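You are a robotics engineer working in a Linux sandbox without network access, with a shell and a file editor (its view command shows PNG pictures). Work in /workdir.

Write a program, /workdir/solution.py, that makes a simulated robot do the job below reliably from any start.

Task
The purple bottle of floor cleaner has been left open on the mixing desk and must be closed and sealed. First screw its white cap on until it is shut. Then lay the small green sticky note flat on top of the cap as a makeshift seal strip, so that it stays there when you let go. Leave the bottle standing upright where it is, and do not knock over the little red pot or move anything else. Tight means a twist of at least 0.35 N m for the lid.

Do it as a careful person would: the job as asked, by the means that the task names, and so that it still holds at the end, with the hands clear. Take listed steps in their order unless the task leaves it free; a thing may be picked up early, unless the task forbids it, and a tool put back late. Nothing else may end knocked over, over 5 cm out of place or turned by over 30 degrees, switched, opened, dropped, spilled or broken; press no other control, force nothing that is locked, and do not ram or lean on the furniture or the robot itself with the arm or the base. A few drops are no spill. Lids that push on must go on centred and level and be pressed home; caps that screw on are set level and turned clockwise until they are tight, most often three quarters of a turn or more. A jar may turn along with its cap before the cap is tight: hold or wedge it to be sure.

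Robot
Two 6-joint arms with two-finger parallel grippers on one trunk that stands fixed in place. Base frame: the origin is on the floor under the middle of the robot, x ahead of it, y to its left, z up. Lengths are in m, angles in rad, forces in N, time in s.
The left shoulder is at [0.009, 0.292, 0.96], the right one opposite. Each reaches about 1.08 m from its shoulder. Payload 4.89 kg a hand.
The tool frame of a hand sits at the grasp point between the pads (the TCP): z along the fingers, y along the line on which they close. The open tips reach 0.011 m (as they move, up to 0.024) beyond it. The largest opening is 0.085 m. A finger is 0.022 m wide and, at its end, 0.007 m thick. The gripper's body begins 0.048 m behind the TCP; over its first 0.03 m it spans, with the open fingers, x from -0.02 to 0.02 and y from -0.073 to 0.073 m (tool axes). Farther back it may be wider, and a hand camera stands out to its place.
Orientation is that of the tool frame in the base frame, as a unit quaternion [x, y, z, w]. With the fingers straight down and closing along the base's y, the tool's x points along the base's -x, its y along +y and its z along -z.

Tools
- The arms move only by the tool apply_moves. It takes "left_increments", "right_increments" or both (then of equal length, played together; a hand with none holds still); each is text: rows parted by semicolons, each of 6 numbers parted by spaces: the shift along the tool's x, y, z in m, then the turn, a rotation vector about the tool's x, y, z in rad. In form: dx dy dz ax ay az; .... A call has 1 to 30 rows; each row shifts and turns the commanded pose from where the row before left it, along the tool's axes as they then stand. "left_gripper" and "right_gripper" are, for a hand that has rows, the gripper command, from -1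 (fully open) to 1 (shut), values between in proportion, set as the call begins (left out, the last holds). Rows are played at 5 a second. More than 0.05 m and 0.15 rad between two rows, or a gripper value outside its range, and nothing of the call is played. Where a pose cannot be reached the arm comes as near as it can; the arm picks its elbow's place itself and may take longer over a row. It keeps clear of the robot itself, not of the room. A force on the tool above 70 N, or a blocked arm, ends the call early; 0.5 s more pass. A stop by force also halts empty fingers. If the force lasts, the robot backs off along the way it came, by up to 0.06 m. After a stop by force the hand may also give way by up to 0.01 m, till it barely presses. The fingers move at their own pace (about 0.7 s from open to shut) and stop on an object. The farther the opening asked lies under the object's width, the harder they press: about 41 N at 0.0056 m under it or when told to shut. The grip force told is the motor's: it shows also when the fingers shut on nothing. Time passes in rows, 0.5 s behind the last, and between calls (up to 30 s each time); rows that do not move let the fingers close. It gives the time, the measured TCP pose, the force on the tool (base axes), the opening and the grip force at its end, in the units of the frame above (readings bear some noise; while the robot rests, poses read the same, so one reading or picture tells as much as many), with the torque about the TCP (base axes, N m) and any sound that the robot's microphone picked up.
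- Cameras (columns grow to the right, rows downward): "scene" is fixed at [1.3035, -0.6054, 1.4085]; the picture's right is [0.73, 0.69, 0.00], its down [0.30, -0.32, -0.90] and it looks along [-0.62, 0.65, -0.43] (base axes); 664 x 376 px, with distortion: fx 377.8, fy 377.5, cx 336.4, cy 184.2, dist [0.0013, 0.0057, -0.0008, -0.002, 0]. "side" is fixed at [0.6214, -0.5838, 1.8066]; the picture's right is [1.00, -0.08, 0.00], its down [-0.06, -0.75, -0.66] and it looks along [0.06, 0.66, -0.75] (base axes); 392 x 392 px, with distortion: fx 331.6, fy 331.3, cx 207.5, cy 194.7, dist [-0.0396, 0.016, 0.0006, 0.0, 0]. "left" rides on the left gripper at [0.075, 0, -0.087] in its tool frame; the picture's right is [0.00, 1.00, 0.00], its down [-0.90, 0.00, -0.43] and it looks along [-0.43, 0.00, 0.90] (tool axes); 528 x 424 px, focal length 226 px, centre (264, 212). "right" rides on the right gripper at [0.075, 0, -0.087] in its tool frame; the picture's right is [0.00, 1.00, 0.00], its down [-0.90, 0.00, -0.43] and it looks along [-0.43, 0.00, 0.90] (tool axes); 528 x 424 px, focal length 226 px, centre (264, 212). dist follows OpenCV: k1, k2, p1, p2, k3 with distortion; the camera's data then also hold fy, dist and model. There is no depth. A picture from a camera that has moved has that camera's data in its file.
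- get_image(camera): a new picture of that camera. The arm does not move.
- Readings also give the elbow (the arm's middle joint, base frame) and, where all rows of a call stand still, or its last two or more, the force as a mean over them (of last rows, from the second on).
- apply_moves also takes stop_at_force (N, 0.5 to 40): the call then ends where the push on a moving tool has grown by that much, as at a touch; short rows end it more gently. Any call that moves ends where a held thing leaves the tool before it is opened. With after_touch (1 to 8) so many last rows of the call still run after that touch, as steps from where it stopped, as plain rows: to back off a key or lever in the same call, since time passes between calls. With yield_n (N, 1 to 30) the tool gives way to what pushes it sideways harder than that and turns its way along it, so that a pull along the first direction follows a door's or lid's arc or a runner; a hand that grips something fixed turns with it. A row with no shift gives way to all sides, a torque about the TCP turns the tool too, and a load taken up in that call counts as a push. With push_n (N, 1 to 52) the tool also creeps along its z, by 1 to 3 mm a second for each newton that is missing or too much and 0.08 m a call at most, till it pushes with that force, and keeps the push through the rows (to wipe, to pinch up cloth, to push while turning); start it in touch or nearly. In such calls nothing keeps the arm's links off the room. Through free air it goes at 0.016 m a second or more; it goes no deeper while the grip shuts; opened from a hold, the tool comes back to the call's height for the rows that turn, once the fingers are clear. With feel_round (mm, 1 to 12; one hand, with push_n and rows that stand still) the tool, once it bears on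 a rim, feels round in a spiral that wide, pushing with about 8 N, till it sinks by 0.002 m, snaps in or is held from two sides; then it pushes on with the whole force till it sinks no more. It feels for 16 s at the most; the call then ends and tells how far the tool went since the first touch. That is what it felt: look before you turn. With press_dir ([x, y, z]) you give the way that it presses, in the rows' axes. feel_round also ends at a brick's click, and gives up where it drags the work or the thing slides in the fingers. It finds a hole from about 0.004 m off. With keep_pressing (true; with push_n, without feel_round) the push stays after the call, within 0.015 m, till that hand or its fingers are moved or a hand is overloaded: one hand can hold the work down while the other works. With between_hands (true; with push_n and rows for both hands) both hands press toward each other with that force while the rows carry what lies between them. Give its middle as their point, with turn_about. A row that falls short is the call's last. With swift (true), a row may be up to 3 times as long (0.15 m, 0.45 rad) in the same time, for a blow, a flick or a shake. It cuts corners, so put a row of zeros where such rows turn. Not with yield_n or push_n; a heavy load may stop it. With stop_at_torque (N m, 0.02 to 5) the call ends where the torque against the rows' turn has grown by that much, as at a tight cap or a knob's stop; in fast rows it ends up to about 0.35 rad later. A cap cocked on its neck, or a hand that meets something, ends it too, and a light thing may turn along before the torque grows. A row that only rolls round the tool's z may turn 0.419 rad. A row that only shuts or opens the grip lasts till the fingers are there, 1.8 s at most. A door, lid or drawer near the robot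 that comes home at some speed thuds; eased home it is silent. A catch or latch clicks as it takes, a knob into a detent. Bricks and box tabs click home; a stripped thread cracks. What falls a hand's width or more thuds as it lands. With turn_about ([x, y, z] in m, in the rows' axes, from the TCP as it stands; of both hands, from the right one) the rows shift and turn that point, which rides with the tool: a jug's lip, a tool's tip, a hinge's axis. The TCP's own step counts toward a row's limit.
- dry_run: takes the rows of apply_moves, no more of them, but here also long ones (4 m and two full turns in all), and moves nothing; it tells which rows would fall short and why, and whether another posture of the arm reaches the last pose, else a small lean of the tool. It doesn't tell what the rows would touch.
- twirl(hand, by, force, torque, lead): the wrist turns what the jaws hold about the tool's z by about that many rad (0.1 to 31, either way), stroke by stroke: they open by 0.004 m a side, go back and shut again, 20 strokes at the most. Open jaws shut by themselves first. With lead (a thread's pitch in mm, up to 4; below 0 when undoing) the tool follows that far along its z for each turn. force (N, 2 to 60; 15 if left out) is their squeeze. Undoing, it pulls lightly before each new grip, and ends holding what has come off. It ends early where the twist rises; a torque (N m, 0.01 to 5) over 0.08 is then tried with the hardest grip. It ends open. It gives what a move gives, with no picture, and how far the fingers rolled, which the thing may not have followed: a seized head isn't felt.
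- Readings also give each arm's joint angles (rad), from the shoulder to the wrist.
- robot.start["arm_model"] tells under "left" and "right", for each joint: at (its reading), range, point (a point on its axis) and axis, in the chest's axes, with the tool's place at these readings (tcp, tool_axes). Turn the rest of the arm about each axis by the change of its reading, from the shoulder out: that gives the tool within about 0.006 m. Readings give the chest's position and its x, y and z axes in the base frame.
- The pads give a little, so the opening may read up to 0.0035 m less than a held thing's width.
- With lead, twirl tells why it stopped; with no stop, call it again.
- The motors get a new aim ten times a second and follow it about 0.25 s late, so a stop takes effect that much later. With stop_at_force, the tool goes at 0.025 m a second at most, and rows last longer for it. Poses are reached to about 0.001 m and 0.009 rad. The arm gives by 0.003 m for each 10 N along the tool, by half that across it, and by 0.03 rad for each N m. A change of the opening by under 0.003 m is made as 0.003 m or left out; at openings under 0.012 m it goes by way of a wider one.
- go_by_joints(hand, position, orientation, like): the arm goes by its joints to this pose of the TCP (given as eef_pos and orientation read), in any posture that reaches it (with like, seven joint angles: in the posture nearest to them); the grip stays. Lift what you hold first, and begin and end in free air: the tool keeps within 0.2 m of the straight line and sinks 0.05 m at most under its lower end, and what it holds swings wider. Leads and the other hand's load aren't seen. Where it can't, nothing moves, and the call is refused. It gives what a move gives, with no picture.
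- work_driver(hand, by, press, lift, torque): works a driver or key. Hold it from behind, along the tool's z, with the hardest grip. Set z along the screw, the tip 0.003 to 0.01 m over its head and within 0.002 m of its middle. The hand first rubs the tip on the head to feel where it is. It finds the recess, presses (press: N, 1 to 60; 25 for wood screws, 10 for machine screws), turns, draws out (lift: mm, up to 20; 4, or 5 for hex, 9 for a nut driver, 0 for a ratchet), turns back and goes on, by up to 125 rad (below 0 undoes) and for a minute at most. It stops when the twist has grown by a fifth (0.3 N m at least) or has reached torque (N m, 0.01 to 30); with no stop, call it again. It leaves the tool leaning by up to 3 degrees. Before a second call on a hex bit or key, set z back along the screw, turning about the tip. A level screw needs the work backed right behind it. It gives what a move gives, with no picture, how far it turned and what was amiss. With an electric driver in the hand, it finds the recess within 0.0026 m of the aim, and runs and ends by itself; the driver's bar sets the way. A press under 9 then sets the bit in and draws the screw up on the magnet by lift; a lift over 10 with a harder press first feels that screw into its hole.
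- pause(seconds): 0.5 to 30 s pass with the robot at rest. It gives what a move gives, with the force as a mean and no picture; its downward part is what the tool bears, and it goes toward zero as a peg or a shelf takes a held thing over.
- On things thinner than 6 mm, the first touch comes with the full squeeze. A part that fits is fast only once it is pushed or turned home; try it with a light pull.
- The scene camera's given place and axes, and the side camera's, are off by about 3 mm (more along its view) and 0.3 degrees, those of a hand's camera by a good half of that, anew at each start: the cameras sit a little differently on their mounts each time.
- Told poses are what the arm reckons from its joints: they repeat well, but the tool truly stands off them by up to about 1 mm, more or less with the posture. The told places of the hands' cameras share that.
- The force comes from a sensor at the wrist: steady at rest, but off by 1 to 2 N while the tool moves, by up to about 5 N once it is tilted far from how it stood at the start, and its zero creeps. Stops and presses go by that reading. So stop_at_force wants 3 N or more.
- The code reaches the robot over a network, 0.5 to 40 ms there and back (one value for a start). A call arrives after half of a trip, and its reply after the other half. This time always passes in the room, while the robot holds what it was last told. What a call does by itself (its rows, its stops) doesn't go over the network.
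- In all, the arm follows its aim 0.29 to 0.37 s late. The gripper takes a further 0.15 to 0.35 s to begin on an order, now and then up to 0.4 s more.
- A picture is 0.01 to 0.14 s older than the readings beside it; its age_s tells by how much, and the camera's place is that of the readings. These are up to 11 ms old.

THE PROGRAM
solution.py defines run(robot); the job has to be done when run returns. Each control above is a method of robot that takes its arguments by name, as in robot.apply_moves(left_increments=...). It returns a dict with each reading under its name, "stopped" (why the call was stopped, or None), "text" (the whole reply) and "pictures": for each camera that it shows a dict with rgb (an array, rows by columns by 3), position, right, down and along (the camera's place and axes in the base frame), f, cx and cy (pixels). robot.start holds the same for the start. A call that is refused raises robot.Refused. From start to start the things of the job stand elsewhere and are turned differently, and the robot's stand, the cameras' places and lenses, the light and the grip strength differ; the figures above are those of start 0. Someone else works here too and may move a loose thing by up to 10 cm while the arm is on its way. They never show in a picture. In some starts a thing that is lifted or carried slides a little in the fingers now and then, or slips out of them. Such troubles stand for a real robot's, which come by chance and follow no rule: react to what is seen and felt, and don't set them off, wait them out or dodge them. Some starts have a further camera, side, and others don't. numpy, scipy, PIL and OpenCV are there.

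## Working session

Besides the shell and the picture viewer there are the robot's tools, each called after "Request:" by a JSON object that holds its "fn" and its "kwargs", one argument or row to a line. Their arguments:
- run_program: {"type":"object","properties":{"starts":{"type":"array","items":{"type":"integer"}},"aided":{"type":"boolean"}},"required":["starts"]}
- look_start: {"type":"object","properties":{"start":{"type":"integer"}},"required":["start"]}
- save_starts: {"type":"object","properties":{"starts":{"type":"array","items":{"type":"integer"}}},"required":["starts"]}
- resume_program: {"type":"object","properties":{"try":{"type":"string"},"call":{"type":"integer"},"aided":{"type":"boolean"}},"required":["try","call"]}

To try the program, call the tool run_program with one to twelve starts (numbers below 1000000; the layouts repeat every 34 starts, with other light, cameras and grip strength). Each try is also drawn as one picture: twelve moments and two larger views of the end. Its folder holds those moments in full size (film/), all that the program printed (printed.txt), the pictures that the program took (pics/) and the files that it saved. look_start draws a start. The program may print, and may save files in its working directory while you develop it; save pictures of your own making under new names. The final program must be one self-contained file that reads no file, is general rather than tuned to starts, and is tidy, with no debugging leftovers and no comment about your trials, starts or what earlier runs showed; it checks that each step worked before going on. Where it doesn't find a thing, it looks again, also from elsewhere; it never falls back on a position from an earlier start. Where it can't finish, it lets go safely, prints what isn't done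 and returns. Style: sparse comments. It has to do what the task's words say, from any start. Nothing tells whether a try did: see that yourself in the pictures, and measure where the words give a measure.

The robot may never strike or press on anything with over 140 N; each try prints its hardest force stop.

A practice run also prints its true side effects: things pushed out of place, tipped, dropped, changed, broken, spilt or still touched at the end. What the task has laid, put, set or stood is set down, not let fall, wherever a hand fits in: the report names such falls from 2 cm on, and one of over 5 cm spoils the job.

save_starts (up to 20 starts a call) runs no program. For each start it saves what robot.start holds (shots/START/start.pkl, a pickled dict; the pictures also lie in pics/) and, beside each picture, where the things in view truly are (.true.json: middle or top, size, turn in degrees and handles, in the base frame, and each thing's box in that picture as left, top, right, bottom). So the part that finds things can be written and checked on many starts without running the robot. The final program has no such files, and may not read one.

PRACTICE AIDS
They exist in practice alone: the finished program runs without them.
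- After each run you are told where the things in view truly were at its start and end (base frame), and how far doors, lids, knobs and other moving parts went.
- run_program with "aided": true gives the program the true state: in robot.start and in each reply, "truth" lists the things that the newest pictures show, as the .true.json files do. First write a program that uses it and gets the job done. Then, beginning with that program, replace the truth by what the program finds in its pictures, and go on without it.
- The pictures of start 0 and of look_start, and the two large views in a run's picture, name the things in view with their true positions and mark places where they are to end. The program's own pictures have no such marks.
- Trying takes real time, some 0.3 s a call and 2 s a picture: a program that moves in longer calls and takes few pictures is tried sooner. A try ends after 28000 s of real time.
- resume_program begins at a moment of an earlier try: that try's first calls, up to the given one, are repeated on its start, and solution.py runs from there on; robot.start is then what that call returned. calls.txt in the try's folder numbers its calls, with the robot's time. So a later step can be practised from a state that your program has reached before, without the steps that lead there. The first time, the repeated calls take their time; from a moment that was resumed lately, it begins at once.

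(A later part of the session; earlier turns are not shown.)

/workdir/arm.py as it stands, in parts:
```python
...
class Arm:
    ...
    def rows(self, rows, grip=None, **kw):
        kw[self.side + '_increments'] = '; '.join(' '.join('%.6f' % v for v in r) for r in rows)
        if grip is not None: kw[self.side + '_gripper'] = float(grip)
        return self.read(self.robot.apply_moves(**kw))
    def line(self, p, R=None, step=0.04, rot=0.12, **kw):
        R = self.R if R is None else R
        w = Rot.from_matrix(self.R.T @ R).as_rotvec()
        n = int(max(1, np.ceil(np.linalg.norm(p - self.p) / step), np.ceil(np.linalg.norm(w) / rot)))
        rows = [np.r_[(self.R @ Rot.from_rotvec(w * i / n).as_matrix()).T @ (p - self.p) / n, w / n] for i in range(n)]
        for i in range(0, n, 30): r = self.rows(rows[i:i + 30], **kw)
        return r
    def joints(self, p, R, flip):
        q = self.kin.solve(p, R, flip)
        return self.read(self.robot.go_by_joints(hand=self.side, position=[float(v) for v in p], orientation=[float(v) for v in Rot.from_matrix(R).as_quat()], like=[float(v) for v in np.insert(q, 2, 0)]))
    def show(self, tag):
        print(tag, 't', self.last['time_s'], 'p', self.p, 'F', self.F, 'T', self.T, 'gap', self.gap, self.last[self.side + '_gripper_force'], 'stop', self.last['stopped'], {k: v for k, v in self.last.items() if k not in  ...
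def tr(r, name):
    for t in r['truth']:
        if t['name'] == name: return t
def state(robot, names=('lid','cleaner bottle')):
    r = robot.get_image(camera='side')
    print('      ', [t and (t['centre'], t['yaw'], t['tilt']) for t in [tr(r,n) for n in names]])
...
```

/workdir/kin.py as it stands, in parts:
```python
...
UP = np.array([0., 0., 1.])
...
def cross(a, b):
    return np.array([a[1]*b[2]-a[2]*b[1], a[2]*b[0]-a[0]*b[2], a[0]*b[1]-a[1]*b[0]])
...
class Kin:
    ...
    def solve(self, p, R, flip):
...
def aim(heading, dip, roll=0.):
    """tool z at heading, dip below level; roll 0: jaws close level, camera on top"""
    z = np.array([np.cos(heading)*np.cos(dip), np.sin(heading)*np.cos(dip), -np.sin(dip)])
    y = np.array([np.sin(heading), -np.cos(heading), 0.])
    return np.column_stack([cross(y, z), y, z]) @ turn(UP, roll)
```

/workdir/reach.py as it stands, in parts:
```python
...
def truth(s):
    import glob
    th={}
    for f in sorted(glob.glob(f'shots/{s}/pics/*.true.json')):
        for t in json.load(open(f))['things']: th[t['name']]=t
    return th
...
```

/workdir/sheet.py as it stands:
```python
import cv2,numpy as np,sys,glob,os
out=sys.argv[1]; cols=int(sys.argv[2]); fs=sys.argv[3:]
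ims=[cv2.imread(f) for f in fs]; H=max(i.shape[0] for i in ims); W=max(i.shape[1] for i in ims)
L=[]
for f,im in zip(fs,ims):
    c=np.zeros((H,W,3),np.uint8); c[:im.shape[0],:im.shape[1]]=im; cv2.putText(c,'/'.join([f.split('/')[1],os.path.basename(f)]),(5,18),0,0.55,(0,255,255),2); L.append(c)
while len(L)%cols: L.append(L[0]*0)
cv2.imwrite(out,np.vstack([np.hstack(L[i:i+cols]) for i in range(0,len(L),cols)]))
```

```bash
cd /workdir; cat > e2.py <<'E'
def run(robot):
    A = Arm(robot, 'right')
    c = np.array([0, 0, 0.008])
    R0 = aim(np.radians(85), np.radians(28)); p0 = np.array([0.805, 0.0823, 1.0895]) - 0.008 * R0[:, 2] + UP * 0.002
    down = R0.T @ -UP
    P = dict(turn_about=list(c), press_dir=[float(v) for v in down])
    for j in range(5):
        A.rows([np.zeros(6)]*8, push_n=1, press_dir=P['press_dir']); A.show('unload')
        A.rows([np.zeros(6)], grip=-0.25)
        h = np.arctan2(A.R[1,2], A.R[0,2])
        A.rows([np.r_[0, 0, 0, -down * (np.radians(85)-h)/9]] * 9, turn_about=list(c)); A.show('back')
        A.line(p0, R0); A.show('fix')
        A.rows([np.zeros(6)], grip=1)
        A.rows([np.zeros(6)]*10, push_n=30, press_dir=P['press_dir']); A.show('press')
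        n = 0
        for k in range(15):
            A.rows([np.r_[0, 0, 0, down * np.radians(1.5)]] * 2, push_n=30, **P)
            print('%.1f:%.2f' % (np.degrees(np.arctan2(A.R[1,2], A.R[0,2])), A.T[2]), end=' ')
            if A.T[2] > 0.25:
                A.show('turn'); state(robot); n += 1
                if n > 5 or A.T[2] > 0.9: return
        state(robot)
E
cat kin.py arm.py e2.py > solution.py
```

```text
(no output)
```

Request:
{"fn": "resume_program", "kwargs": {
  "try": "runs/006_start4",
  "call": 56,
  "aided": true
}}

```text
start 4: the program ran to its end; ended at 155 s after 67 calls; force stops 0; side effects: floor cleaner/cap is still touched; picture: runs/007_start4/film.png
truly, at the start (base frame, m): cleaner bottle middle [0.805, 0.083, 0.968], turned -6.0 degrees; sticky note middle [0.7, 0.148, 0.894], turned -45.0 degrees; lid middle [0.926, -0.106, 0.853], turned -45.0 degrees
truly, at the end (base frame, m): cleaner bottle middle [0.803, 0.079, 0.968], turned -23.0 degrees; sticky note middle [0.7, 0.148, 0.894], turned -45.0 degrees; lid middle [0.803, 0.079, 1.083], turned 78.0 degrees; controller record button middle [0.91, 0.251, 0.956], slid to -0.0 (shut 0.0, open 0.003); controller play button middle [0.89, 0.27, 0.956], slid to -0.0 (shut 0.0, open 0.003); earplug pot middle [0.7, 0.148, 0.869], turned -45.0 degrees; controller stop button middle [0.87, 0.29, 0.956], slid to -0.0 (shut 0.0, open 0.003); controller rewind button middle [0.85, 0.31, 0.956], slid to -0.0 (shut 0.0, open 0.003); jog wheel middle [0.919, 0.304, 0.986], turned to 0.0 degrees (shut 0.0, open 270.0); master fader middle [0.828, 0.344, 0.965], slid to 0.0422 (shut 0.0, open 0.085); controller bounce button middle [0.968, 0.313, 1.007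], slid to -0.0 (shut 0.0, open 0.003); keypad talk button middle [1.018, 0.181, 0.902], slid to -0.0 (shut 0.0, open 0.003); controller click button middle [0.948, 0.333, 1.007], slid to -0.0 (shut 0.0, open 0.003); keypad lamp button middle [1.001, 0.169, 0.875], slid to -0.0 (shut 0.0, open 0.003); reverb fader middle [0.798, 0.353, 0.956], slid to 0.0252 (shut 0.0, open 0.085); keypad dim button middle [1.036, 0.155, 0.902], slid to -0.0 (shut 0.0, open 0.003)
truly, parts that move: controller record button slides from 0 (shut) to 3 (open) mm: -0 at the start, -0 to -0 on the way, -0 at the end; controller play button slides from 0 (shut) to 3 (open) mm: -0 at the start, -0 to -0 on the way, -0 at the end; controller stop button slides from 0 (shut) to 3 (open) mm: -0 at the start, -0 to -0 on the way, -0 at the end; controller rewind button slides from 0 (shut) to 3 (open) mm: -0 at the start, -0 to -0 on the way, -0 at the end; jog wheel turns from 0 (shut) to 270 (open) degrees: 0 at the start, 0 to 0 on the way, 0 at the end; master fader slides from 0 (shut) to 85 (open) mm: 42.5 at the start, 42.2 to 42.5 on the way, 42.2 at the end; controller bounce button slides from 0 (shut) to 3 (open) mm: -0 at the start, -0 to -0 on the way, -0 at the end; keypad talk button slides from 0 (shut) to 3 (open) mm: -0 at the start, -0 to -0 on the way, -0 at the end
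7 stop None {}
       [([0.803, 0.08, 1.083], 102.0, 0), ([0.804, 0.08, 0.968], -13.0, 0)]
46.6:0.35 turn 134.1 p [0.799  0.0759 1.0934] h 46.6 dip 26.8 F [ 1.1 -1.3 28. ] T [0.32 0.03 0.35] gap 0.0392 26.9 stop None {}
       [([0.803, 0.08, 1.083], 99.0, 0), ([0.804, 0.08, 0.968], -14.0, 0)]
43.8:0.36 turn 135.2 p [0.799  0.076  1.0933] h 43.8 dip 26.8 F [-0.4 -0.8 28.5] T [ 0.41 -0.11  0.36] gap 0.0392 26.1 stop None {}
       [([0.804, 0.08, 1.083], 97.0, 0), ([0.804, 0.08, 0.968], -14.0, 0)]
40.9:0.47 turn 136.3 p [0.7984 0.0761 1.093 ] h 40.9 dip 26.9 F [ 0.4 -2.3 28.6] T [ 0.24 -0.11  0.47] gap 0.0392 26.8 stop None {}
       [([0.803, 0.08, 1.083], 94.0, 0), ([0.803, 0.08, 0.968], -16.0, 0)]
       [([0.803, 0.08, 1.083], 94.0, 0), ([0.803, 0.08, 0.968], -16.0, 0)]
unload 138.7 p [0.7999 0.0776 1.0937] h 39.9 dip 27.7 F [-0.4 -1.5  2.3] T [ 0.04 -0.4  -0.03] gap 0.0392 26.6 stop None {}
back 142.4 p [0.8041 0.0756 1.093 ] h 85.2 dip 27.7 F [0.6 0.6 1.6] T [-0.16  0.04  0.07] gap 0.0528 0.1 stop None {}
fix 143.3 p [0.8052 0.0748 1.0946] h 85.4 dip 28.3 F [0.2 0.4 1.2] T [-0.08  0.01  0.  ] gap 0.0528 0.2 stop None {}
press 147.9 p [0.8029 0.0739 1.0947] h 85.0 dip 27.7 F [-0.3  0.8 30.9] T [-0.03  0.19  0.2 ] gap 0.0392 27.1 stop None {}
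82.9:0.52 turn 149.0 p [0.8024 0.0737 1.0947] h 82.9 dip 27.7 F [ 0.9  1.1 29.9] T [0.   0.12 0.52] gap 0.0392 26.8 stop None {}
       [([0.803, 0.079, 1.083], 91.0, 0), ([0.803, 0.08, 0.968], -18.0, 0)]
79.9:0.58 turn 150.2 p [0.8025 0.0738 1.0947] h 79.9 dip 27.8 F [-0.5  0.9 29.6] T [0.08 0.12 0.58] gap 0.0392 26.5 stop None {}
       [([0.804, 0.079, 1.083], 89.0, 0), ([0.804, 0.08, 0.968], -18.0, 0)]
76.9:0.55 turn 151.3 p [0.8021 0.0737 1.0946] h 76.9 dip 27.5 F [ 1.1  0.8 30.6] T [0.06 0.13 0.55] gap 0.0392 26.8 stop None {}
       [([0.803, 0.079, 1.083], 86.0, 0), ([0.803, 0.079, 0.968], -20.0, 0)]
73.7:0.55 turn 152.4 p [0.8019 0.0738 1.0946] h 73.7 dip 27.6 F [ 0.9  0.5 27.5] T [0.05 0.11 0.55] gap 0.0392 26.5 stop None {}
       [([0.803, 0.079, 1.083], 83.0, 0), ([0.803, 0.079, 0.968], -21.0, 0)]
70.7:0.50 turn 153.5 p [0.8011 0.0737 1.0941] h 70.7 dip 27.4 F [ 1.7 -0.4 28.8] T [0.03 0.07 0.5 ] gap 0.0392 27.1 stop None {}
       [([0.803, 0.079, 1.083], 81.0, 0), ([0.803, 0.079, 0.968], -22.0, 0)]
68.0:0.51 turn 154.6 p [0.8011 0.0738 1.0939] h 68.0 dip 27.4 F [ 0.6 -0.2 29.1] T [0.1  0.03 0.51] gap 0.0392 26.7 stop None {}
       [([0.803, 0.079, 1.083], 78.0, 0), ([0.803, 0.079, 0.968], -23.0, 0)]
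```

```bash
cd /workdir; cut -c1-300 runs/007_start4/printed.txt | head -60
```

```text
unload 82.4 p [0.7999 0.078  1.0945] h 39.7 dip 27.5 F [-1.6 -0.7  2.2] T [ 0.27 -0.29  0.03] gap 0.0396 26.6 stop None {}
back 86.2 p [0.8042 0.0754 1.0937] h 84.9 dip 28.0 F [0.1 0.7 0.9] T [-0.07  0.01 -0.01] gap 0.0536 0.1 stop None {}
fix 87.1 p [0.8047 0.0754 1.0946] h 85.3 dip 28.2 F [0.1 0.4 1.1] T [-0.07  0.    0.  ] gap 0.0536 0.1 stop None {}
press 91.7 p [0.8034 0.0739 1.0945] h 85.0 dip 27.6 F [ 1.9  1.3 31.4] T [-0.06  0.13 -0.02] gap 0.0392 26.2 stop None {}
82.0:-0.04 79.2:0.02 75.9:0.07 72.9:0.06 69.8:-0.05 66.9:0.02 63.7:0.01 60.8:0.02 58.0:-0.04 54.8:0.02 52.0:0.07 49.0:-0.01 46.0:0.03 43.3:-0.02 40.2:0.05        [([0.804, 0.081, 1.084], 138.0, 0), ([0.804, 0.081, 0.968], -8.0, 0)]
unload 110.5 p [0.8004 0.0772 1.0939] h 40.0 dip 27.4 F [-1.3 -0.5  2.2] T [ 0.19 -0.42  0.  ] gap 0.0392 26.5 stop None {}
back 114.2 p [0.8046 0.0755 1.0931] h 84.9 dip 28.1 F [0.4 0.3 0.9] T [-0.06  0.03  0.01] gap 0.0532 0.1 stop None {}
fix 115.1 p [0.8046 0.0754 1.0945] h 84.9 dip 28.3 F [0.1 0.2 1. ] T [-0.06  0.01 -0.01] gap 0.0532 0.1 stop None {}
press 119.8 p [0.8034 0.0745 1.0944] h 85.0 dip 27.6 F [ 1.6  1.2 31.1] T [-0.04  0.19  0.02] gap 0.0392 26.2 stop None {}
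82.0:0.03 79.0:0.06 76.0:0.07 73.2:0.00 70.1:0.04 67.2:0.00 64.3:0.03 61.4:0.13 58.5:0.16 55.5:0.23 52.6:0.30 turn 131.9 p [0.7995 0.0753 1.0934] h 52.6 dip 26.7 F [ 2.   0.2 29.6] T [0.39 0.07 0.3 ] gap 0.0392 25.9 stop None {}
       [([0.803, 0.08, 1.084], 105.0, 0), ([0.804, 0.08, 0.968], -12.0, 0)]
49.5:0.35 turn 133.0 p [0.7994 0.0757 1.0933] h 49.5 dip 26.8 F [ 1.2 -0.8 29. ] T [ 0.32 -0.02  0.35] gap 0.0392 26.7 stop None {}
       [([0.803, 0.08, 1.083], 102.0, 0), ([0.804, 0.08, 0.968], -13.0, 0)]
46.6:0.35 turn 134.1 p [0.799  0.0759 1.0934] h 46.6 dip 26.8 F [ 1.1 -1.3 28. ] T [0.32 0.03 0.35] gap 0.0392 26.9 stop None {}
       [([0.803, 0.08, 1.083], 99.0, 0), ([0.804, 0.08, 0.968], -14.0, 0)]
43.8:0.36 turn 135.2 p [0.799  0.076  1.0933] h 43.8 dip 26.8 F [-0.4 -0.8 28.5] T [ 0.41 -0.11  0.36] gap 0.0392 26.1 stop None {}
       [([0.804, 0.08, 1.083], 97.0, 0), ([0.804, 0.08, 0.968], -14.0, 0)]
40.9:0.47 turn 136.3 p [0.7984 0.0761 1.093 ] h 40.9 dip 26.9 F [ 0.4 -2.3 28.6] T [ 0.24 -0.11  0.47] gap 0.0392 26.8 stop None {}
       [([0.803, 0.08, 1.083], 94.0, 0), ([0.803, 0.08, 0.968], -16.0, 0)]
       [([0.803, 0.08, 1.083], 94.0, 0), ([0.803, 0.08, 0.968], -16.0, 0)]
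unload 138.7 p [0.7999 0.0776 1.0937] h 39.9 dip 27.7 F [-0.4 -1.5  2.3] T [ 0.04 -0.4  -0.03] gap 0.0392 26.6 stop None {}
back 142.4 p [0.8041 0.0756 1.093 ] h 85.2 dip 27.7 F [0.6 0.6 1.6] T [-0.16  0.04  0.07] gap 0.0528 0.1 stop None {}
fix 143.3 p [0.8052 0.0748 1.0946] h 85.4 dip 28.3 F [0.2 0.4 1.2] T [-0.08  0.01  0.  ] gap 0.0528 0.2 stop None {}
press 147.9 p [0.8029 0.0739 1.0947] h 85.0 dip 27.7 F [-0.3  0.8 30.9] T [-0.03  0.19  0.2 ] gap 0.0392 27.1 stop None {}
82.9:0.52 turn 149.0 p [0.8024 0.0737 1.0947] h 82.9 dip 27.7 F [ 0.9  1.1 29.9] T [0.   0.12 0.52] gap 0.0392 26.8 stop None {}
       [([0.803, 0.079, 1.083], 91.0, 0), ([0.803, 0.08, 0.968], -18.0, 0)]
79.9:0.58 turn 150.2 p [0.8025 0.0738 1.0947] h 79.9 dip 27.8 F [-0.5  0.9 29.6] T [0.08 0.12 0.58] gap 0.0392 26.5 stop None {}
       [([0.804, 0.079, 1.083], 89.0, 0), ([0.804, 0.08, 0.968], -18.0, 0)]
76.9:0.55 turn 151.3 p [0.8021 0.0737 1.0946] h 76.9 dip 27.5 F [ 1.1  0.8 30.6] T [0.06 0.13 0.55] gap 0.0392 26.8 stop None {}
       [([0.803, 0.079, 1.083], 86.0, 0), ([0.803, 0.079, 0.968], -20.0, 0)]
73.7:0.55 turn 152.4 p [0.8019 0.0738 1.0946] h 73.7 dip 27.6 F [ 0.9  0.5 27.5] T [0.05 0.11 0.55] gap 0.0392 26.5 stop None {}
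       [([0.803, 0.079, 1.083], 83.0, 0), ([0.803, 0.079, 0.968], -21.0, 0)]
70.7:0.50 turn 153.5 p [0.8011 0.0737 1.0941] h 70.7 dip 27.4 F [ 1.7 -0.4 28.8] T [0.03 0.07 0.5 ] gap 0.0392 27.1 stop None {}
       [([0.803, 0.079, 1.083], 81.0, 0), ([0.803, 0.079, 0.968], -22.0, 0)]
68.0:0.51 turn 154.6 p [0.8011 0.0738 1.0939] h 68.0 dip 27.4 F [ 0.6 -0.2 29.1] T [0.1  0.03 0.51] gap 0.0392 26.7 stop None {}
       [([0.803, 0.079, 1.083], 78.0, 0), ([0.803, 0.079, 0.968], -23.0, 0)]
```

```bash
cd /workdir; cat > reach3.py <<'E'
from reach import *
def runs(ok,st):
    out=[];
    for h in ok:
        if out and h-out[-1][1]<=st: out[-1][1]=h
        else: out.append([h,h])
    return ' '.join(f'{a}..{b}' for a,b in out)
for s in [0,2,4,6,7,15,16,17,27,30]:
    d=pickle.load(open(f'shots/{s}/start.pkl','rb'));T=truth(s)
    b=np.array(T['cleaner bottle']['centre']);b[2]=1.10
    c=np.array(T['sticky note']['centre'])
    for side,tgt,nm,fl in [('left',c,'note',1),('left',b,'bot ',1),('left',b,'bot ',0),('right',c,'note',1),('right',b,'bot ',1)]:
        K=Kin(d,side); out=f'{s:2d} {side:5s} {nm} {fl}'
        for dip in [0,6,12,20]:
            ok=[]
            for h in range(-140,141,2):
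                R=aim(np.radians(h),np.radians(dip),np.pi/2); q=K.solve(tgt-0.04*R[:,2],R,fl)
                if q is not None and q[2]>0.2 and abs(q[5])<3.04 and q[3]>-1.12: ok.append(h)
            out+=' | %-24s'%runs(ok,2)
        print(out)
E
python3 reach3.py
```

```text
 0 left  note 1 | -102..46                 | -94..-84 -80..48         | -86..-84 -78..46         | -78..42                 
 0 left  bot  1 | -58..16                  | -50..8                   | -42..0                   |                         
 0 left  bot  0 | -66..24                  | -84..28                  | -82..30                  | -80..32                 
 0 right note 1 | -26..96                  | -20..86                  | -16..82                  | -12..78                 
 0 right bot  1 | 8..48                    | 20..34                   |                          |                         
 2 left  note 1 | -102..46                 | -94..-84 -80..48         | -86..-84 -78..46         | -78..42                 
 2 left  bot  1 | -48..4                   | -38..-4                  |                          |                         
 2 left  bot  0 | -58..14                  | -64..18                  | -70..20                  | -70..22                 
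 2 right note 1 | -26..96                  | -20..86                  | -16..82                  | -12..78                 
 2 right bot  1 | 14..38                   |                          |                          |                         
 4 left  note 1 | -126..44 66..78          | -122..-84 -78..-78 -74..46 64..74 | -120..-88 -74..52 60..66 | -118..-92 -76..52 60..64
 4 left  bot  1 | -104..44                 | -94..-90 -80..40         | -76..36                  | -70..30                 
 4 left  bot  0 | -98..44                  | -102..46                 | -106..54 58..64          | -108..54 60..66         
 4 right note 1 | -28..112                 | -24..98                  | -20..96                  | -16..94                 
 4 right bot  1 | -24..92 98..98           | -18..82                  | -12..76                  | -4..70                  
 6 left  note 1 | -116..44 66..68          | -114..-86 -78..46        | -110..-88 -78..50        | -106..-90 -78..48       
 6 left  bot  1 | -128..36 58..64          | -124..-90 -86..38        | -118..-90 -84..38        | -110..-92 -80..32       
 6 left  bot  0 | -120..36                 | -122..38 56..62          | -124..44 50..66          | -126..46 52..70         
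 6 right note 1 | -32..108                 | -26..94                  | -22..92                  | -18..90                 
 6 right bot  1 | -54..-54 -32..124        | -34..90 94..118          | -30..88 94..112          | -26..84 94..98          
 7 left  note 1 | -102..46                 | -94..-84 -80..48         | -86..-84 -78..46         | -78..42                 
 7 left  bot  1 | -86..46                  | -68..38                  | -64..34                  | -58..26                 
 7 left  bot  0 | -80..52                  | -88..54                  | -92..62 66..66           | -94..62                 
 7 right note 1 | -26..96                  | -20..86                  | -16..82                  | -12..78                 
 7 right bot  1 | 6..64                    | 14..56                   | 26..42                   |                         
15 left  note 1 | -102..46                 | -94..-84 -80..48         | -86..-84 -78..46         | -78..42                 
15 left  bot  1 | -58..2                   | -48..-6                  | -36..-20                 |                         
15 left  bot  0 | -66..12                  | -72..14                  | -80..16                  | -80..18                 
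15 right note 1 | -26..96                  | -20..86                  | -16..82                  | -12..78                 
15 right bot  1 | -20..64                  | -14..56                  | -8..50                   | 6..36                   
16 left  note 1 | -108..48                 | -106..-82 -76..50        | -102..-84 -76..52        | -96..-86 -76..50        
16 left  bot  1 | -68..28                  | -60..22                  | -54..18                  | -44..8                  
16 left  bot  0 | -76..36                  | -86..42                  | -88..48                  | -88..50                 
16 right note 1 | -24..100                 | -18..90                  | -14..86                  | -10..82                 
16 right bot  1 | 4..56                    | 12..48                   |                          |                         
17 left  note 1 | -108..42                 | -104..-88 -82..44        | -96..-88 -82..44         | -92..-90 -82..42        
17 left  bot  1 | -98..-84 -80..48         | -76..40                  | -72..34                  | -66..28                 
17 left  bot  0 | -90..-84 -80..48         | -96..50                  | -100..56 60..64          | -102..56 62..66         
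17 right note 1 | -34..102                 | -28..90                  | -24..88                  | -20..86                 
17 right bot  1 | -14..82                  | -8..74                   | -2..68                   | 8..58                   
27 left  note 1 | -114..-4                 | -106..-8                 | -102..-12                | -96..-18                
27 left  bot  1 | -102..-30                | -94..-36                 | -86..-44                 |                         
27 left  bot  0 | -110..-20                | -128..-18                | -128..-14                | -124..-12               
27 right note 1 | -140..-80 -58..34 52..140 | -140..-80 -60..46 64..140 | -140..-86 -74..-72 -68..52 70..140 | -140..-92 -78..-74 -68..56 78..140
27 right bot  1 | -140..-90 -68..-30 14..140 | -140..-88 -70..-30 12..140 | -140..-88 -76..-30 20..140 | -140..-92 -78..-28 28..140
30 left  note 1 | -108..42                 | -104..-88 -82..44        | -96..-88 -82..44         | -92..-90 -82..42        
30 left  bot  1 | -72..6                   | -64..0                   | -56..-8                  | -36..-28                
30 left  bot  0 | -80..14                  | -96..18                  | -96..22                  | -94..24                 
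30 right note 1 | -34..102                 | -28..90                  | -24..88                  | -20..86                 
30 right bot  1 | -40..80 84..88           | -32..70                  | -28..64                  | -20..58                 
```

```bash
cd /workdir; cat > e3.py <<'E'
def run(robot):
    A = Arm(robot, 'left')
    N = np.array(tr(robot.start, 'sticky note')['centre'])
    nm = ('sticky note', 'earplug pot')
    h = np.radians(-12); dip = np.radians(15)
    R = aim(h, dip, np.pi / 2); z = R[:, 2]; u = np.array([np.cos(h), np.sin(h), 0])
    print(R)
    tip = N - 0.017 * u + UP * 0.003
    p = tip - 0.024 * z
    A.joints(p - 0.12 * u + UP * 0.22, R, True); A.show('flip'); print(A.q)
    A.rows([np.zeros(6)], grip=0.62); A.show('narrow')
    A.line(p - 0.05 * u + UP * 0.06, R); A.show('pre')
    robot.get_image(camera='left')
    A.line(p - 0.03 * u, R, step=0.004, stop_at_force=4); A.show('low'); print(p - 0.03 * u)
    A.line(p - 0.03 * u, R); A.show('low')
    robot.get_image(camera='left')
    A.line(p, R, step=0.004, stop_at_force=4); A.show('in'); print(p)
    robot.get_image(camera='left'); robot.get_image(camera='scene'); state(robot, nm)
    A.rows([np.zeros(6)], grip=1); A.show('shut')
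    robot.get_image(camera='left'); state(robot, nm)
    A.line(p + UP * 0.03, R, step=0.005); A.show('lift')
    robot.get_image(camera='left'); robot.get_image(camera='scene'); state(robot, nm)
E
cat kin.py arm.py e3.py > solution.py
```

```text
(no output)
```

Request:
{"fn": "run_program", "kwargs": {
  "starts": [4],
  "aided": true
}}

```text
start 4: the program ran to its end; ended at 18 s after 18 calls; force stops 0; side effects: kick note is still touched; picture: runs/008_start4/film.png
truly, at the start (base frame, m): cleaner bottle middle [0.805, 0.083, 0.968], turned -6.0 degrees; sticky note middle [0.7, 0.148, 0.894], turned -45.0 degrees; lid middle [0.926, -0.106, 0.853], turned -45.0 degrees
truly, at the end (base frame, m): cleaner bottle middle [0.805, 0.083, 0.968], turned -6.0 degrees; sticky note middle [0.7, 0.149, 0.92], turned -45.0 degrees; lid middle [0.926, -0.106, 0.853], turned -45.0 degrees; earplug pot middle [0.693, 0.147, 0.869], turned -44.0 degrees; desk mat middle [0.597, 0.296, 0.842], turned -45.0 degrees; computer keyboard middle [0.537, 0.329, 0.851], turned -45.0 degrees; reverb fader middle [0.799, 0.353, 0.956], slid to 0.0255 (shut 0.0, open 0.085); controller rewind button middle [0.85, 0.31, 0.956], slid to -0.0 (shut 0.0, open 0.003); controller stop button middle [0.87, 0.29, 0.956], slid to -0.0 (shut 0.0, open 0.003); master fader middle [0.828, 0.344, 0.965], slid to 0.0425 (shut 0.0, open 0.085); backing fader middle [0.785, 0.379, 0.961], slid to 0.0357 (shut 0.0, open 0.085); controller play button middle [0.89, 0.27, 0.956], slid to -0.0 (shut 0.0, open 0.003); controller record button middle [0.91, 0.251, 0.956], slid to -0.0 (shut 0.0, open 0.003); vocal fader middle [0.77, 0.402, 0.965], slid to 0.0425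 (shut 0.0, open 0.085); standing desk middle [0.693, 0.394, 0.798], slid to -0.0 (shut 0.0, open 0.3); pad fader middle [0.748, 0.419, 0.963], slid to 0.0382 (shut 0.0, open 0.085)
truly, parts that move: reverb fader slides from 0 (shut) to 85 (open) mm: 25.5 at the start, 25.5 to 25.5 on the way, 25.5 at the end; backing fader slides from 0 (shut) to 85 (open) mm: 35.7 at the start, 35.7 to 35.7 on the way, 35.7 at the end; keys fader slides from 0 (shut) to 85 (open) mm: 32.3 at the start, 32.3 to 32.3 on the way, 32.3 at the end; pad fader slides from 0 (shut) to 85 (open) mm: 38.2 at the start, 38.2 to 38.2 on the way, 38.2 at the end; vocal fader slides from 0 (shut) to 85 (open) mm: 42.5 at the start, 42.5 to 42.5 on the way, 42.5 at the end; guitar fader slides from 0 (shut) to 85 (open) mm: 34 at the start, 34 to 34 on the way, 34 at the end; master fader slides from 0 (shut) to 85 (open) mm: 42.5 at the start, 42.5 to 42.5 on the way, 42.5 at the end; bass fader slides from 0 (shut) to 85 (open) mm: 42.5 at the start, 42.5 to 42.5 on the way, 42.5 at the end
[[-0.2079 -0.2532  0.9448]
 [-0.9781  0.0538 -0.2008]
 [ 0.     -0.9659 -0.2588]]
flip 4.4 p [0.5433 0.1816 1.1231] h -12.1 dip 14.9 F [-0.3 -2.6 -2.2] T [ 0.03 -0.29  0.31] gap 0.0853 0.0 stop None {}
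[ 0.204 -0.157  1.979 -0.009 -1.566 -1.574]
narrow 6.1 p [0.5432 0.1818 1.123 ] h -11.9 dip 14.9 F [ 0.  -2.2 -1.8] T [ 0.03 -0.22  0.25] gap 0.0159 0.1 stop None {}
pre 7.8 p [0.6116 0.1664 0.9636] h -12.1 dip 14.9 F [-0.5 -1.9 -1.8] T [ 0.01 -0.23  0.22] gap 0.0159 0.0 stop None {}
low 11.7 p [0.6308 0.1619 0.9034] h -12.0 dip 15.3 F [ 0.  -2.2 -2. ] T [ 0.03 -0.23  0.24] gap 0.0159 0.1 stop None {}
[0.6314 0.1626 0.9032]
low 12.6 p [0.6319 0.1622 0.9033] h -11.9 dip 14.9 F [ 0.  -2.4 -1.8] T [ 0.01 -0.22  0.27] gap 0.0159 0.1 stop None {}
in 14.9 p [0.6606 0.1562 0.9027] h -11.9 dip 14.9 F [-0.1 -2.2 -2.4] T [ 0.01 -0.29  0.24] gap 0.0159 0.1 stop None {}
[0.6607 0.1564 0.9032]
       [([0.7, 0.148, 0.894], -45.0, 0), ([0.7, 0.148, 0.869], -45.0, 0)]
shut 16.3 p [0.6609 0.1563 0.9034] h -12.0 dip 14.7 F [-0.3 -2.   0.5] T [ 0.06 -0.36  0.31] gap 0.0004 18.6 stop None {}
       [([0.701, 0.149, 0.896], -43.0, 7), ([0.7, 0.147, 0.87], -43.0, 6)]
lift 18.2 p [0.6604 0.1566 0.9325] h -12.0 dip 15.6 F [ 0.1 -2.4 -2. ] T [ 0.02 -0.24  0.25] gap 0.0004 19.0 stop None {}
       [([0.7, 0.149, 0.92], -45.0, 17), ([0.693, 0.147, 0.869], -44.0, 0)]
```

```bash
cd /workdir; cut -c1-300 runs/008_start4/printed.txt | head -60; ls runs/008_start4/pics/*.png; python3 sheet.py v/s.png 3 $(ls runs/008_start4/pics/*_left.png | tail -n +2) $(ls runs/008_start4/pics/*_scene.png | tail -n +2)
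```

```text
[[-0.2079 -0.2532  0.9448]
 [-0.9781  0.0538 -0.2008]
 [ 0.     -0.9659 -0.2588]]
flip 4.4 p [0.5433 0.1816 1.1231] h -12.1 dip 14.9 F [-0.3 -2.6 -2.2] T [ 0.03 -0.29  0.31] gap 0.0853 0.0 stop None {}
[ 0.204 -0.157  1.979 -0.009 -1.566 -1.574]
narrow 6.1 p [0.5432 0.1818 1.123 ] h -11.9 dip 14.9 F [ 0.  -2.2 -1.8] T [ 0.03 -0.22  0.25] gap 0.0159 0.1 stop None {}
pre 7.8 p [0.6116 0.1664 0.9636] h -12.1 dip 14.9 F [-0.5 -1.9 -1.8] T [ 0.01 -0.23  0.22] gap 0.0159 0.0 stop None {}
low 11.7 p [0.6308 0.1619 0.9034] h -12.0 dip 15.3 F [ 0.  -2.2 -2. ] T [ 0.03 -0.23  0.24] gap 0.0159 0.1 stop None {}
[0.6314 0.1626 0.9032]
low 12.6 p [0.6319 0.1622 0.9033] h -11.9 dip 14.9 F [ 0.  -2.4 -1.8] T [ 0.01 -0.22  0.27] gap 0.0159 0.1 stop None {}
in 14.9 p [0.6606 0.1562 0.9027] h -11.9 dip 14.9 F [-0.1 -2.2 -2.4] T [ 0.01 -0.29  0.24] gap 0.0159 0.1 stop None {}
[0.6607 0.1564 0.9032]
       [([0.7, 0.148, 0.894], -45.0, 0), ([0.7, 0.148, 0.869], -45.0, 0)]
shut 16.3 p [0.6609 0.1563 0.9034] h -12.0 dip 14.7 F [-0.3 -2.   0.5] T [ 0.06 -0.36  0.31] gap 0.0004 18.6 stop None {}
       [([0.701, 0.149, 0.896], -43.0, 7), ([0.7, 0.147, 0.87], -43.0, 6)]
lift 18.2 p [0.6604 0.1566 0.9325] h -12.0 dip 15.6 F [ 0.1 -2.4 -2. ] T [ 0.02 -0.24  0.25] gap 0.0004 19.0 stop None {}
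       [([0.7, 0.149, 0.92], -45.0, 17), ([0.693, 0.147, 0.869], -44.0, 0)]
runs/008_start4/pics/000_left.png
runs/008_start4/pics/000_right.png
runs/008_start4/pics/000_scene.png
runs/008_start4/pics/000_side.png
runs/008_start4/pics/005_left.png
runs/008_start4/pics/009_left.png
runs/008_start4/pics/011_left.png
runs/008_start4/pics/012_scene.png
runs/008_start4/pics/013_side.png
runs/008_start4/pics/015_left.png
runs/008_start4/pics/016_side.png
runs/008_start4/pics/018_left.png
runs/008_start4/pics/019_scene.png
runs/008_start4/pics/020_side.png
```

View /workdir/v/s.png

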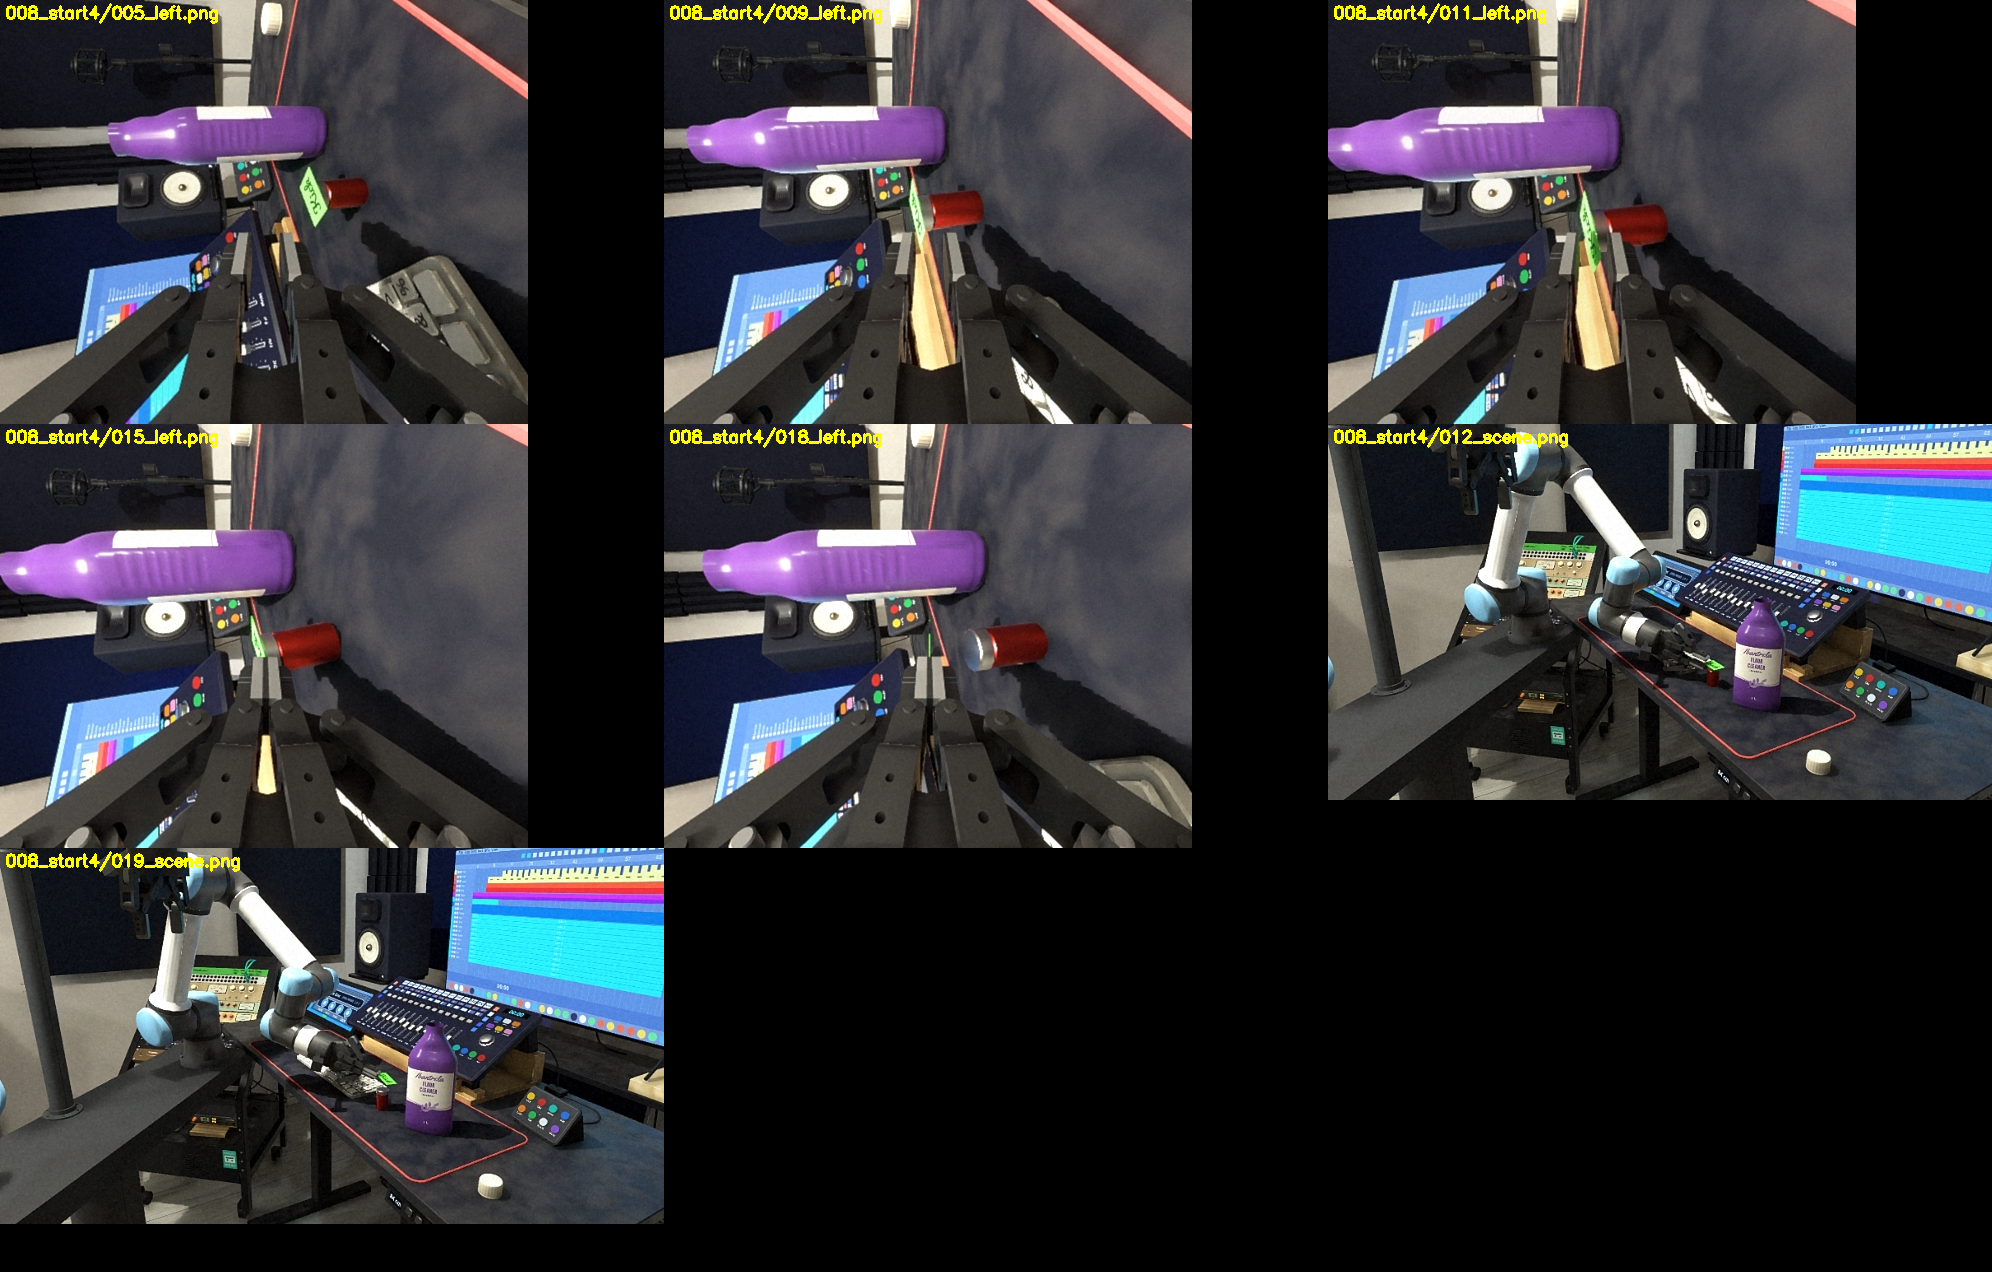

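```bash
cd /workdir; cat > e3.py <<'E'
def run(robot):
    A = Arm(robot, 'left')
    N = np.array([0.7, 0.148, 0.894])
    nm = ('sticky note', 'earplug pot')
    h = np.radians(0); u = np.array([np.cos(h), np.sin(h), 0]); v = cross(UP, u)
    A.rows([np.zeros(6)], grip=0.48); A.show('narrow')
    for d in (2, 9, 16):
        R = aim(h, np.radians(d), np.pi / 2); z = R[:, 2]
        tip = N - 0.03 * u - 0.03 * v
        p = tip - 0.024 * z
        A.line(p + UP * 0.03, R)
        A.line(p - UP * 0.03, R, step=0.002, stop_at_force=3); A.show('touch')
        print('tip over mat', (A.p + 0.024 * A.R[:, 2])[2] - 0.844)
        A.line(p + UP * 0.03, R)
    d = 10
    R = aim(h, np.radians(d), np.pi / 2); z = R[:, 2]
    tip = N - 0.0175 * u + UP * 0.0075 - 0.005 * v * 0
    p = tip - 0.024 * z
    A.line(p - 0.03 * u + UP * 0.02, R)
    A.line(p - 0.03 * u, R, step=0.004, stop_at_force=4); A.show('low'); print(p - 0.03 * u)
    A.line(p - 0.03 * u, R); A.show('low')
    robot.get_image(camera='left')
    A.line(p, R, step=0.004, stop_at_force=4); A.show('in'); print(p)
    robot.get_image(camera='left'); state(robot, nm)
    A.rows([np.zeros(6)], grip=1); A.show('shut')
    robot.get_image(camera='left'); state(robot, nm)
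    A.line(p + UP * 0.03, R, step=0.005); A.show('lift')
    robot.get_image(camera='left'); state(robot, nm)
E
cat kin.py arm.py e3.py > solution.py
```

```text
(no output)
```

Request:
{"fn": "resume_program", "kwargs": {
  "try": "runs/008_start4",
  "call": 2,
  "aided": true
}}

```text
start 4: the program ran to its end; ended at 38 s after 25 calls; force stops 0; side effects: kick note is still touched; picture: runs/009_start4/film.png
truly, at the start (base frame, m): cleaner bottle middle [0.805, 0.083, 0.968], turned -6.0 degrees; sticky note middle [0.7, 0.148, 0.894], turned -45.0 degrees; lid middle [0.926, -0.106, 0.853], turned -45.0 degrees
truly, at the end (base frame, m): cleaner bottle middle [0.805, 0.083, 0.968], turned -6.0 degrees; sticky note middle [0.704, 0.149, 0.927], turned -44.0 degrees; lid middle [0.926, -0.106, 0.853], turned -45.0 degrees; earplug pot middle [0.699, 0.149, 0.903], turned -44.0 degrees; desk mat middle [0.597, 0.296, 0.842], turned -45.0 degrees; computer keyboard middle [0.537, 0.329, 0.851], turned -45.0 degrees; reverb fader middle [0.799, 0.353, 0.956], slid to 0.0255 (shut 0.0, open 0.085); controller rewind button middle [0.85, 0.31, 0.956], slid to -0.0 (shut 0.0, open 0.003); controller stop button middle [0.87, 0.29, 0.956], slid to -0.0 (shut 0.0, open 0.003); master fader middle [0.828, 0.344, 0.965], slid to 0.0425 (shut 0.0, open 0.085); controller play button middle [0.89, 0.27, 0.956], slid to -0.0 (shut 0.0, open 0.003); backing fader middle [0.785, 0.379, 0.961], slid to 0.0357 (shut 0.0, open 0.085); controller record button middle [0.91, 0.251, 0.956], slid to -0.0 (shut 0.0, open 0.003); vocal fader middle [0.77, 0.402, 0.965], slid to 0.0425 (shut 0.0, open 0.085); standing desk middle [0.693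, 0.394, 0.798], slid to -0.0 (shut 0.0, open 0.3); pad fader middle [0.748, 0.419, 0.963], slid to 0.0382 (shut 0.0, open 0.085)
truly, parts that move: reverb fader slides from 0 (shut) to 85 (open) mm: 25.5 at the start, 25.5 to 25.5 on the way, 25.5 at the end; backing fader slides from 0 (shut) to 85 (open) mm: 35.7 at the start, 35.7 to 35.7 on the way, 35.7 at the end; keys fader slides from 0 (shut) to 85 (open) mm: 32.3 at the start, 32.3 to 32.3 on the way, 32.3 at the end; pad fader slides from 0 (shut) to 85 (open) mm: 38.2 at the start, 38.2 to 38.2 on the way, 38.2 at the end; vocal fader slides from 0 (shut) to 85 (open) mm: 42.5 at the start, 42.5 to 42.5 on the way, 42.5 at the end; guitar fader slides from 0 (shut) to 85 (open) mm: 34 at the start, 34 to 34 on the way, 34 at the end; master fader slides from 0 (shut) to 85 (open) mm: 42.5 at the start, 42.5 to 42.5 on the way, 42.5 at the end; bass fader slides from 0 (shut) to 85 (open) mm: 42.5 at the start, 42.5 to 42.5 on the way, 42.5 at the end
narrow 7.4 p [0.5432 0.1818 1.123 ] h -11.9 dip 14.9 F [-0.4 -2.8 -1.8] T [ 0.04 -0.25  0.33] gap 0.022 0.1 stop None {}
touch 13.3 p [0.6456 0.1174 0.9064] h 0.0 dip 2.3 F [ 0.2 -2.4 -1.1] T [ 0.   -0.17  0.29] gap 0.022 0.0 stop stopped in row 1 (left hand): the force on the tool changed by as much {}
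tip over mat 0.061440383846461444
touch 20.4 p [0.6458 0.1179 0.8977] h -0.1 dip 8.9 F [-0.3 -2.5 -0.9] T [ 0.05 -0.18  0.3 ] gap 0.022 0.1 stop stopped in row 1 (left hand): the force on the tool changed by as much {}
tip over mat 0.04999309850501754
touch 27.4 p [0.6476 0.1177 0.8874] h -0.1 dip 16.4 F [ 0.3 -2.2 -0.8] T [ 0.06 -0.14  0.25] gap 0.022 0.1 stop stopped in row 24 (left hand): the force on the tool changed by as muc {}
tip over mat 0.036608375393533565
low 31.3 p [0.6284 0.1474 0.9059] h 0.0 dip 10.0 F [-0.6 -2.5 -1.8] T [ 0.04 -0.24  0.3 ] gap 0.022 0.1 stop None {}
[0.6289 0.148  0.9057]
low 32.1 p [0.6289 0.1487 0.9049] h 0.0 dip 10.0 F [-0.4 -2.6 -1.8] T [ 0.05 -0.23  0.31] gap 0.022 0.1 stop None {}
in 34.5 p [0.6586 0.1478 0.9055] h 0.0 dip 10.0 F [-0.5 -2.4 -2.5] T [ 0.04 -0.34  0.28] gap 0.022 0.1 stop None {}
[0.6589 0.148  0.9057]
       [([0.7, 0.148, 0.894], -45.0, 0), ([0.7, 0.148, 0.869], -45.0, 0)]
shut 35.8 p [0.6586 0.1477 0.9054] h 0.0 dip 10.0 F [-0.6 -2.3 -2.6] T [ 0.03 -0.35  0.26] gap 0.0004 18.9 stop None {}
       [([0.704, 0.149, 0.897], -44.0, 11), ([0.699, 0.149, 0.872], -44.0, 11)]
lift 38.0 p [0.6589 0.1479 0.9358] h 0.0 dip 10.0 F [-0.5 -2.4 -2.7] T [ 0.04 -0.33  0.28] gap 0.0004 19.0 stop None {}
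       [([0.704, 0.149, 0.927], -44.0, 11), ([0.699, 0.149, 0.903], -44.0, 11)]
```

```bash
cd /workdir; python3 sheet.py v/s.png 2 $(ls runs/009_start4/pics/*_left.png | tail -n 4)
```

```text
(no output)
```

View /workdir/v/s.png

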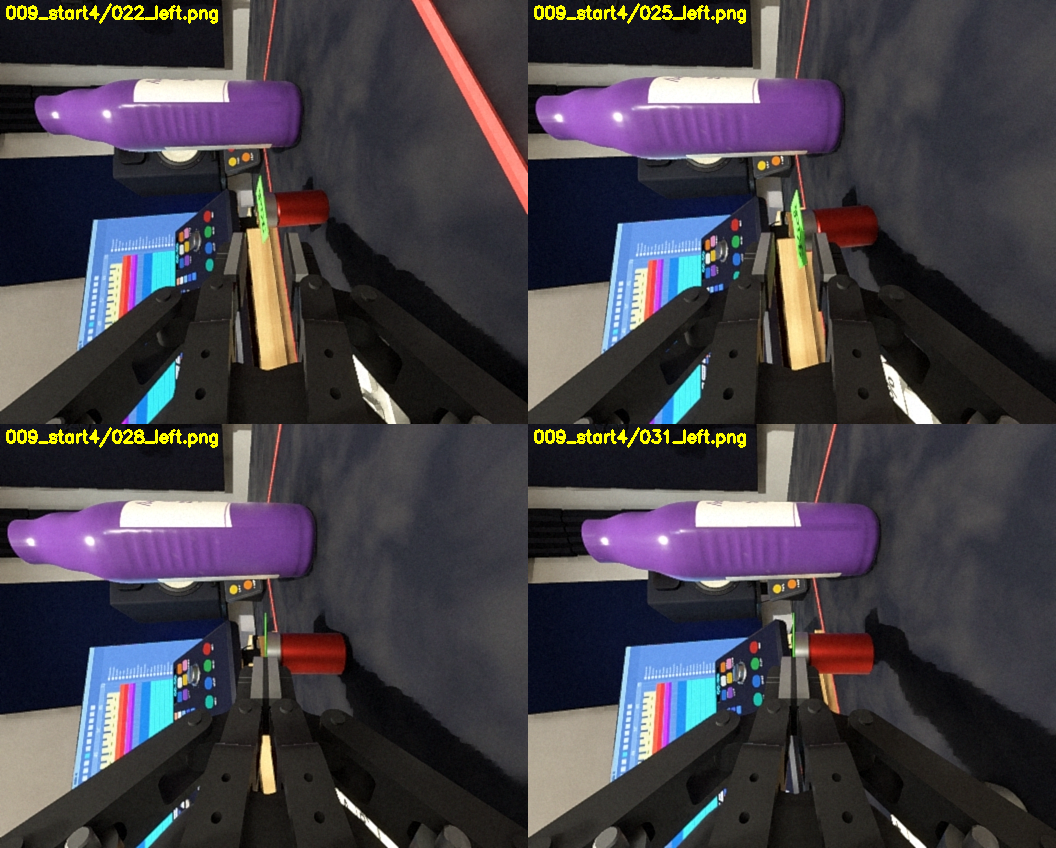

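```bash
cd /workdir; tail -12 runs/009_start4/calls.txt; cat > e3.py <<'E'
def run(robot):
    A = Arm(robot, 'left')
    nm = ('sticky note', 'earplug pot')
    def st():
        r = robot.get_image(camera='left')
        print('      ', [t and (t['centre'], t['yaw'], t['tilt']) for t in [tr(r,n) for n in nm]])
    def sh(v, **k): A.rows([np.r_[A.R.T @ v, 0, 0, 0]] + [np.zeros(6)] * 2, **k); print('p', A.p, 'F', A.last['left_mean force'], 'T', A.T)
    u = np.array([1., 0, 0])
    sh(UP * 0); st()
    for i in range(3): sh(-UP * 0.0015); st()
    for i in range(6): sh(-u * 0.002); st()
    for i in range(3): sh(UP * 0.003); st()
E
cat kin.py arm.py e3.py > solution.py
```

```text
16 31.3 s apply_moves
17 32.1 s apply_moves
18 32.2 s get_image
19 34.5 s apply_moves
20 34.5 s get_image
21 34.5 s get_image
22 35.8 s apply_moves
23 35.9 s get_image
24 35.9 s get_image
25 38.0 s apply_moves
26 38.0 s get_image
27 38.0 s get_image
```

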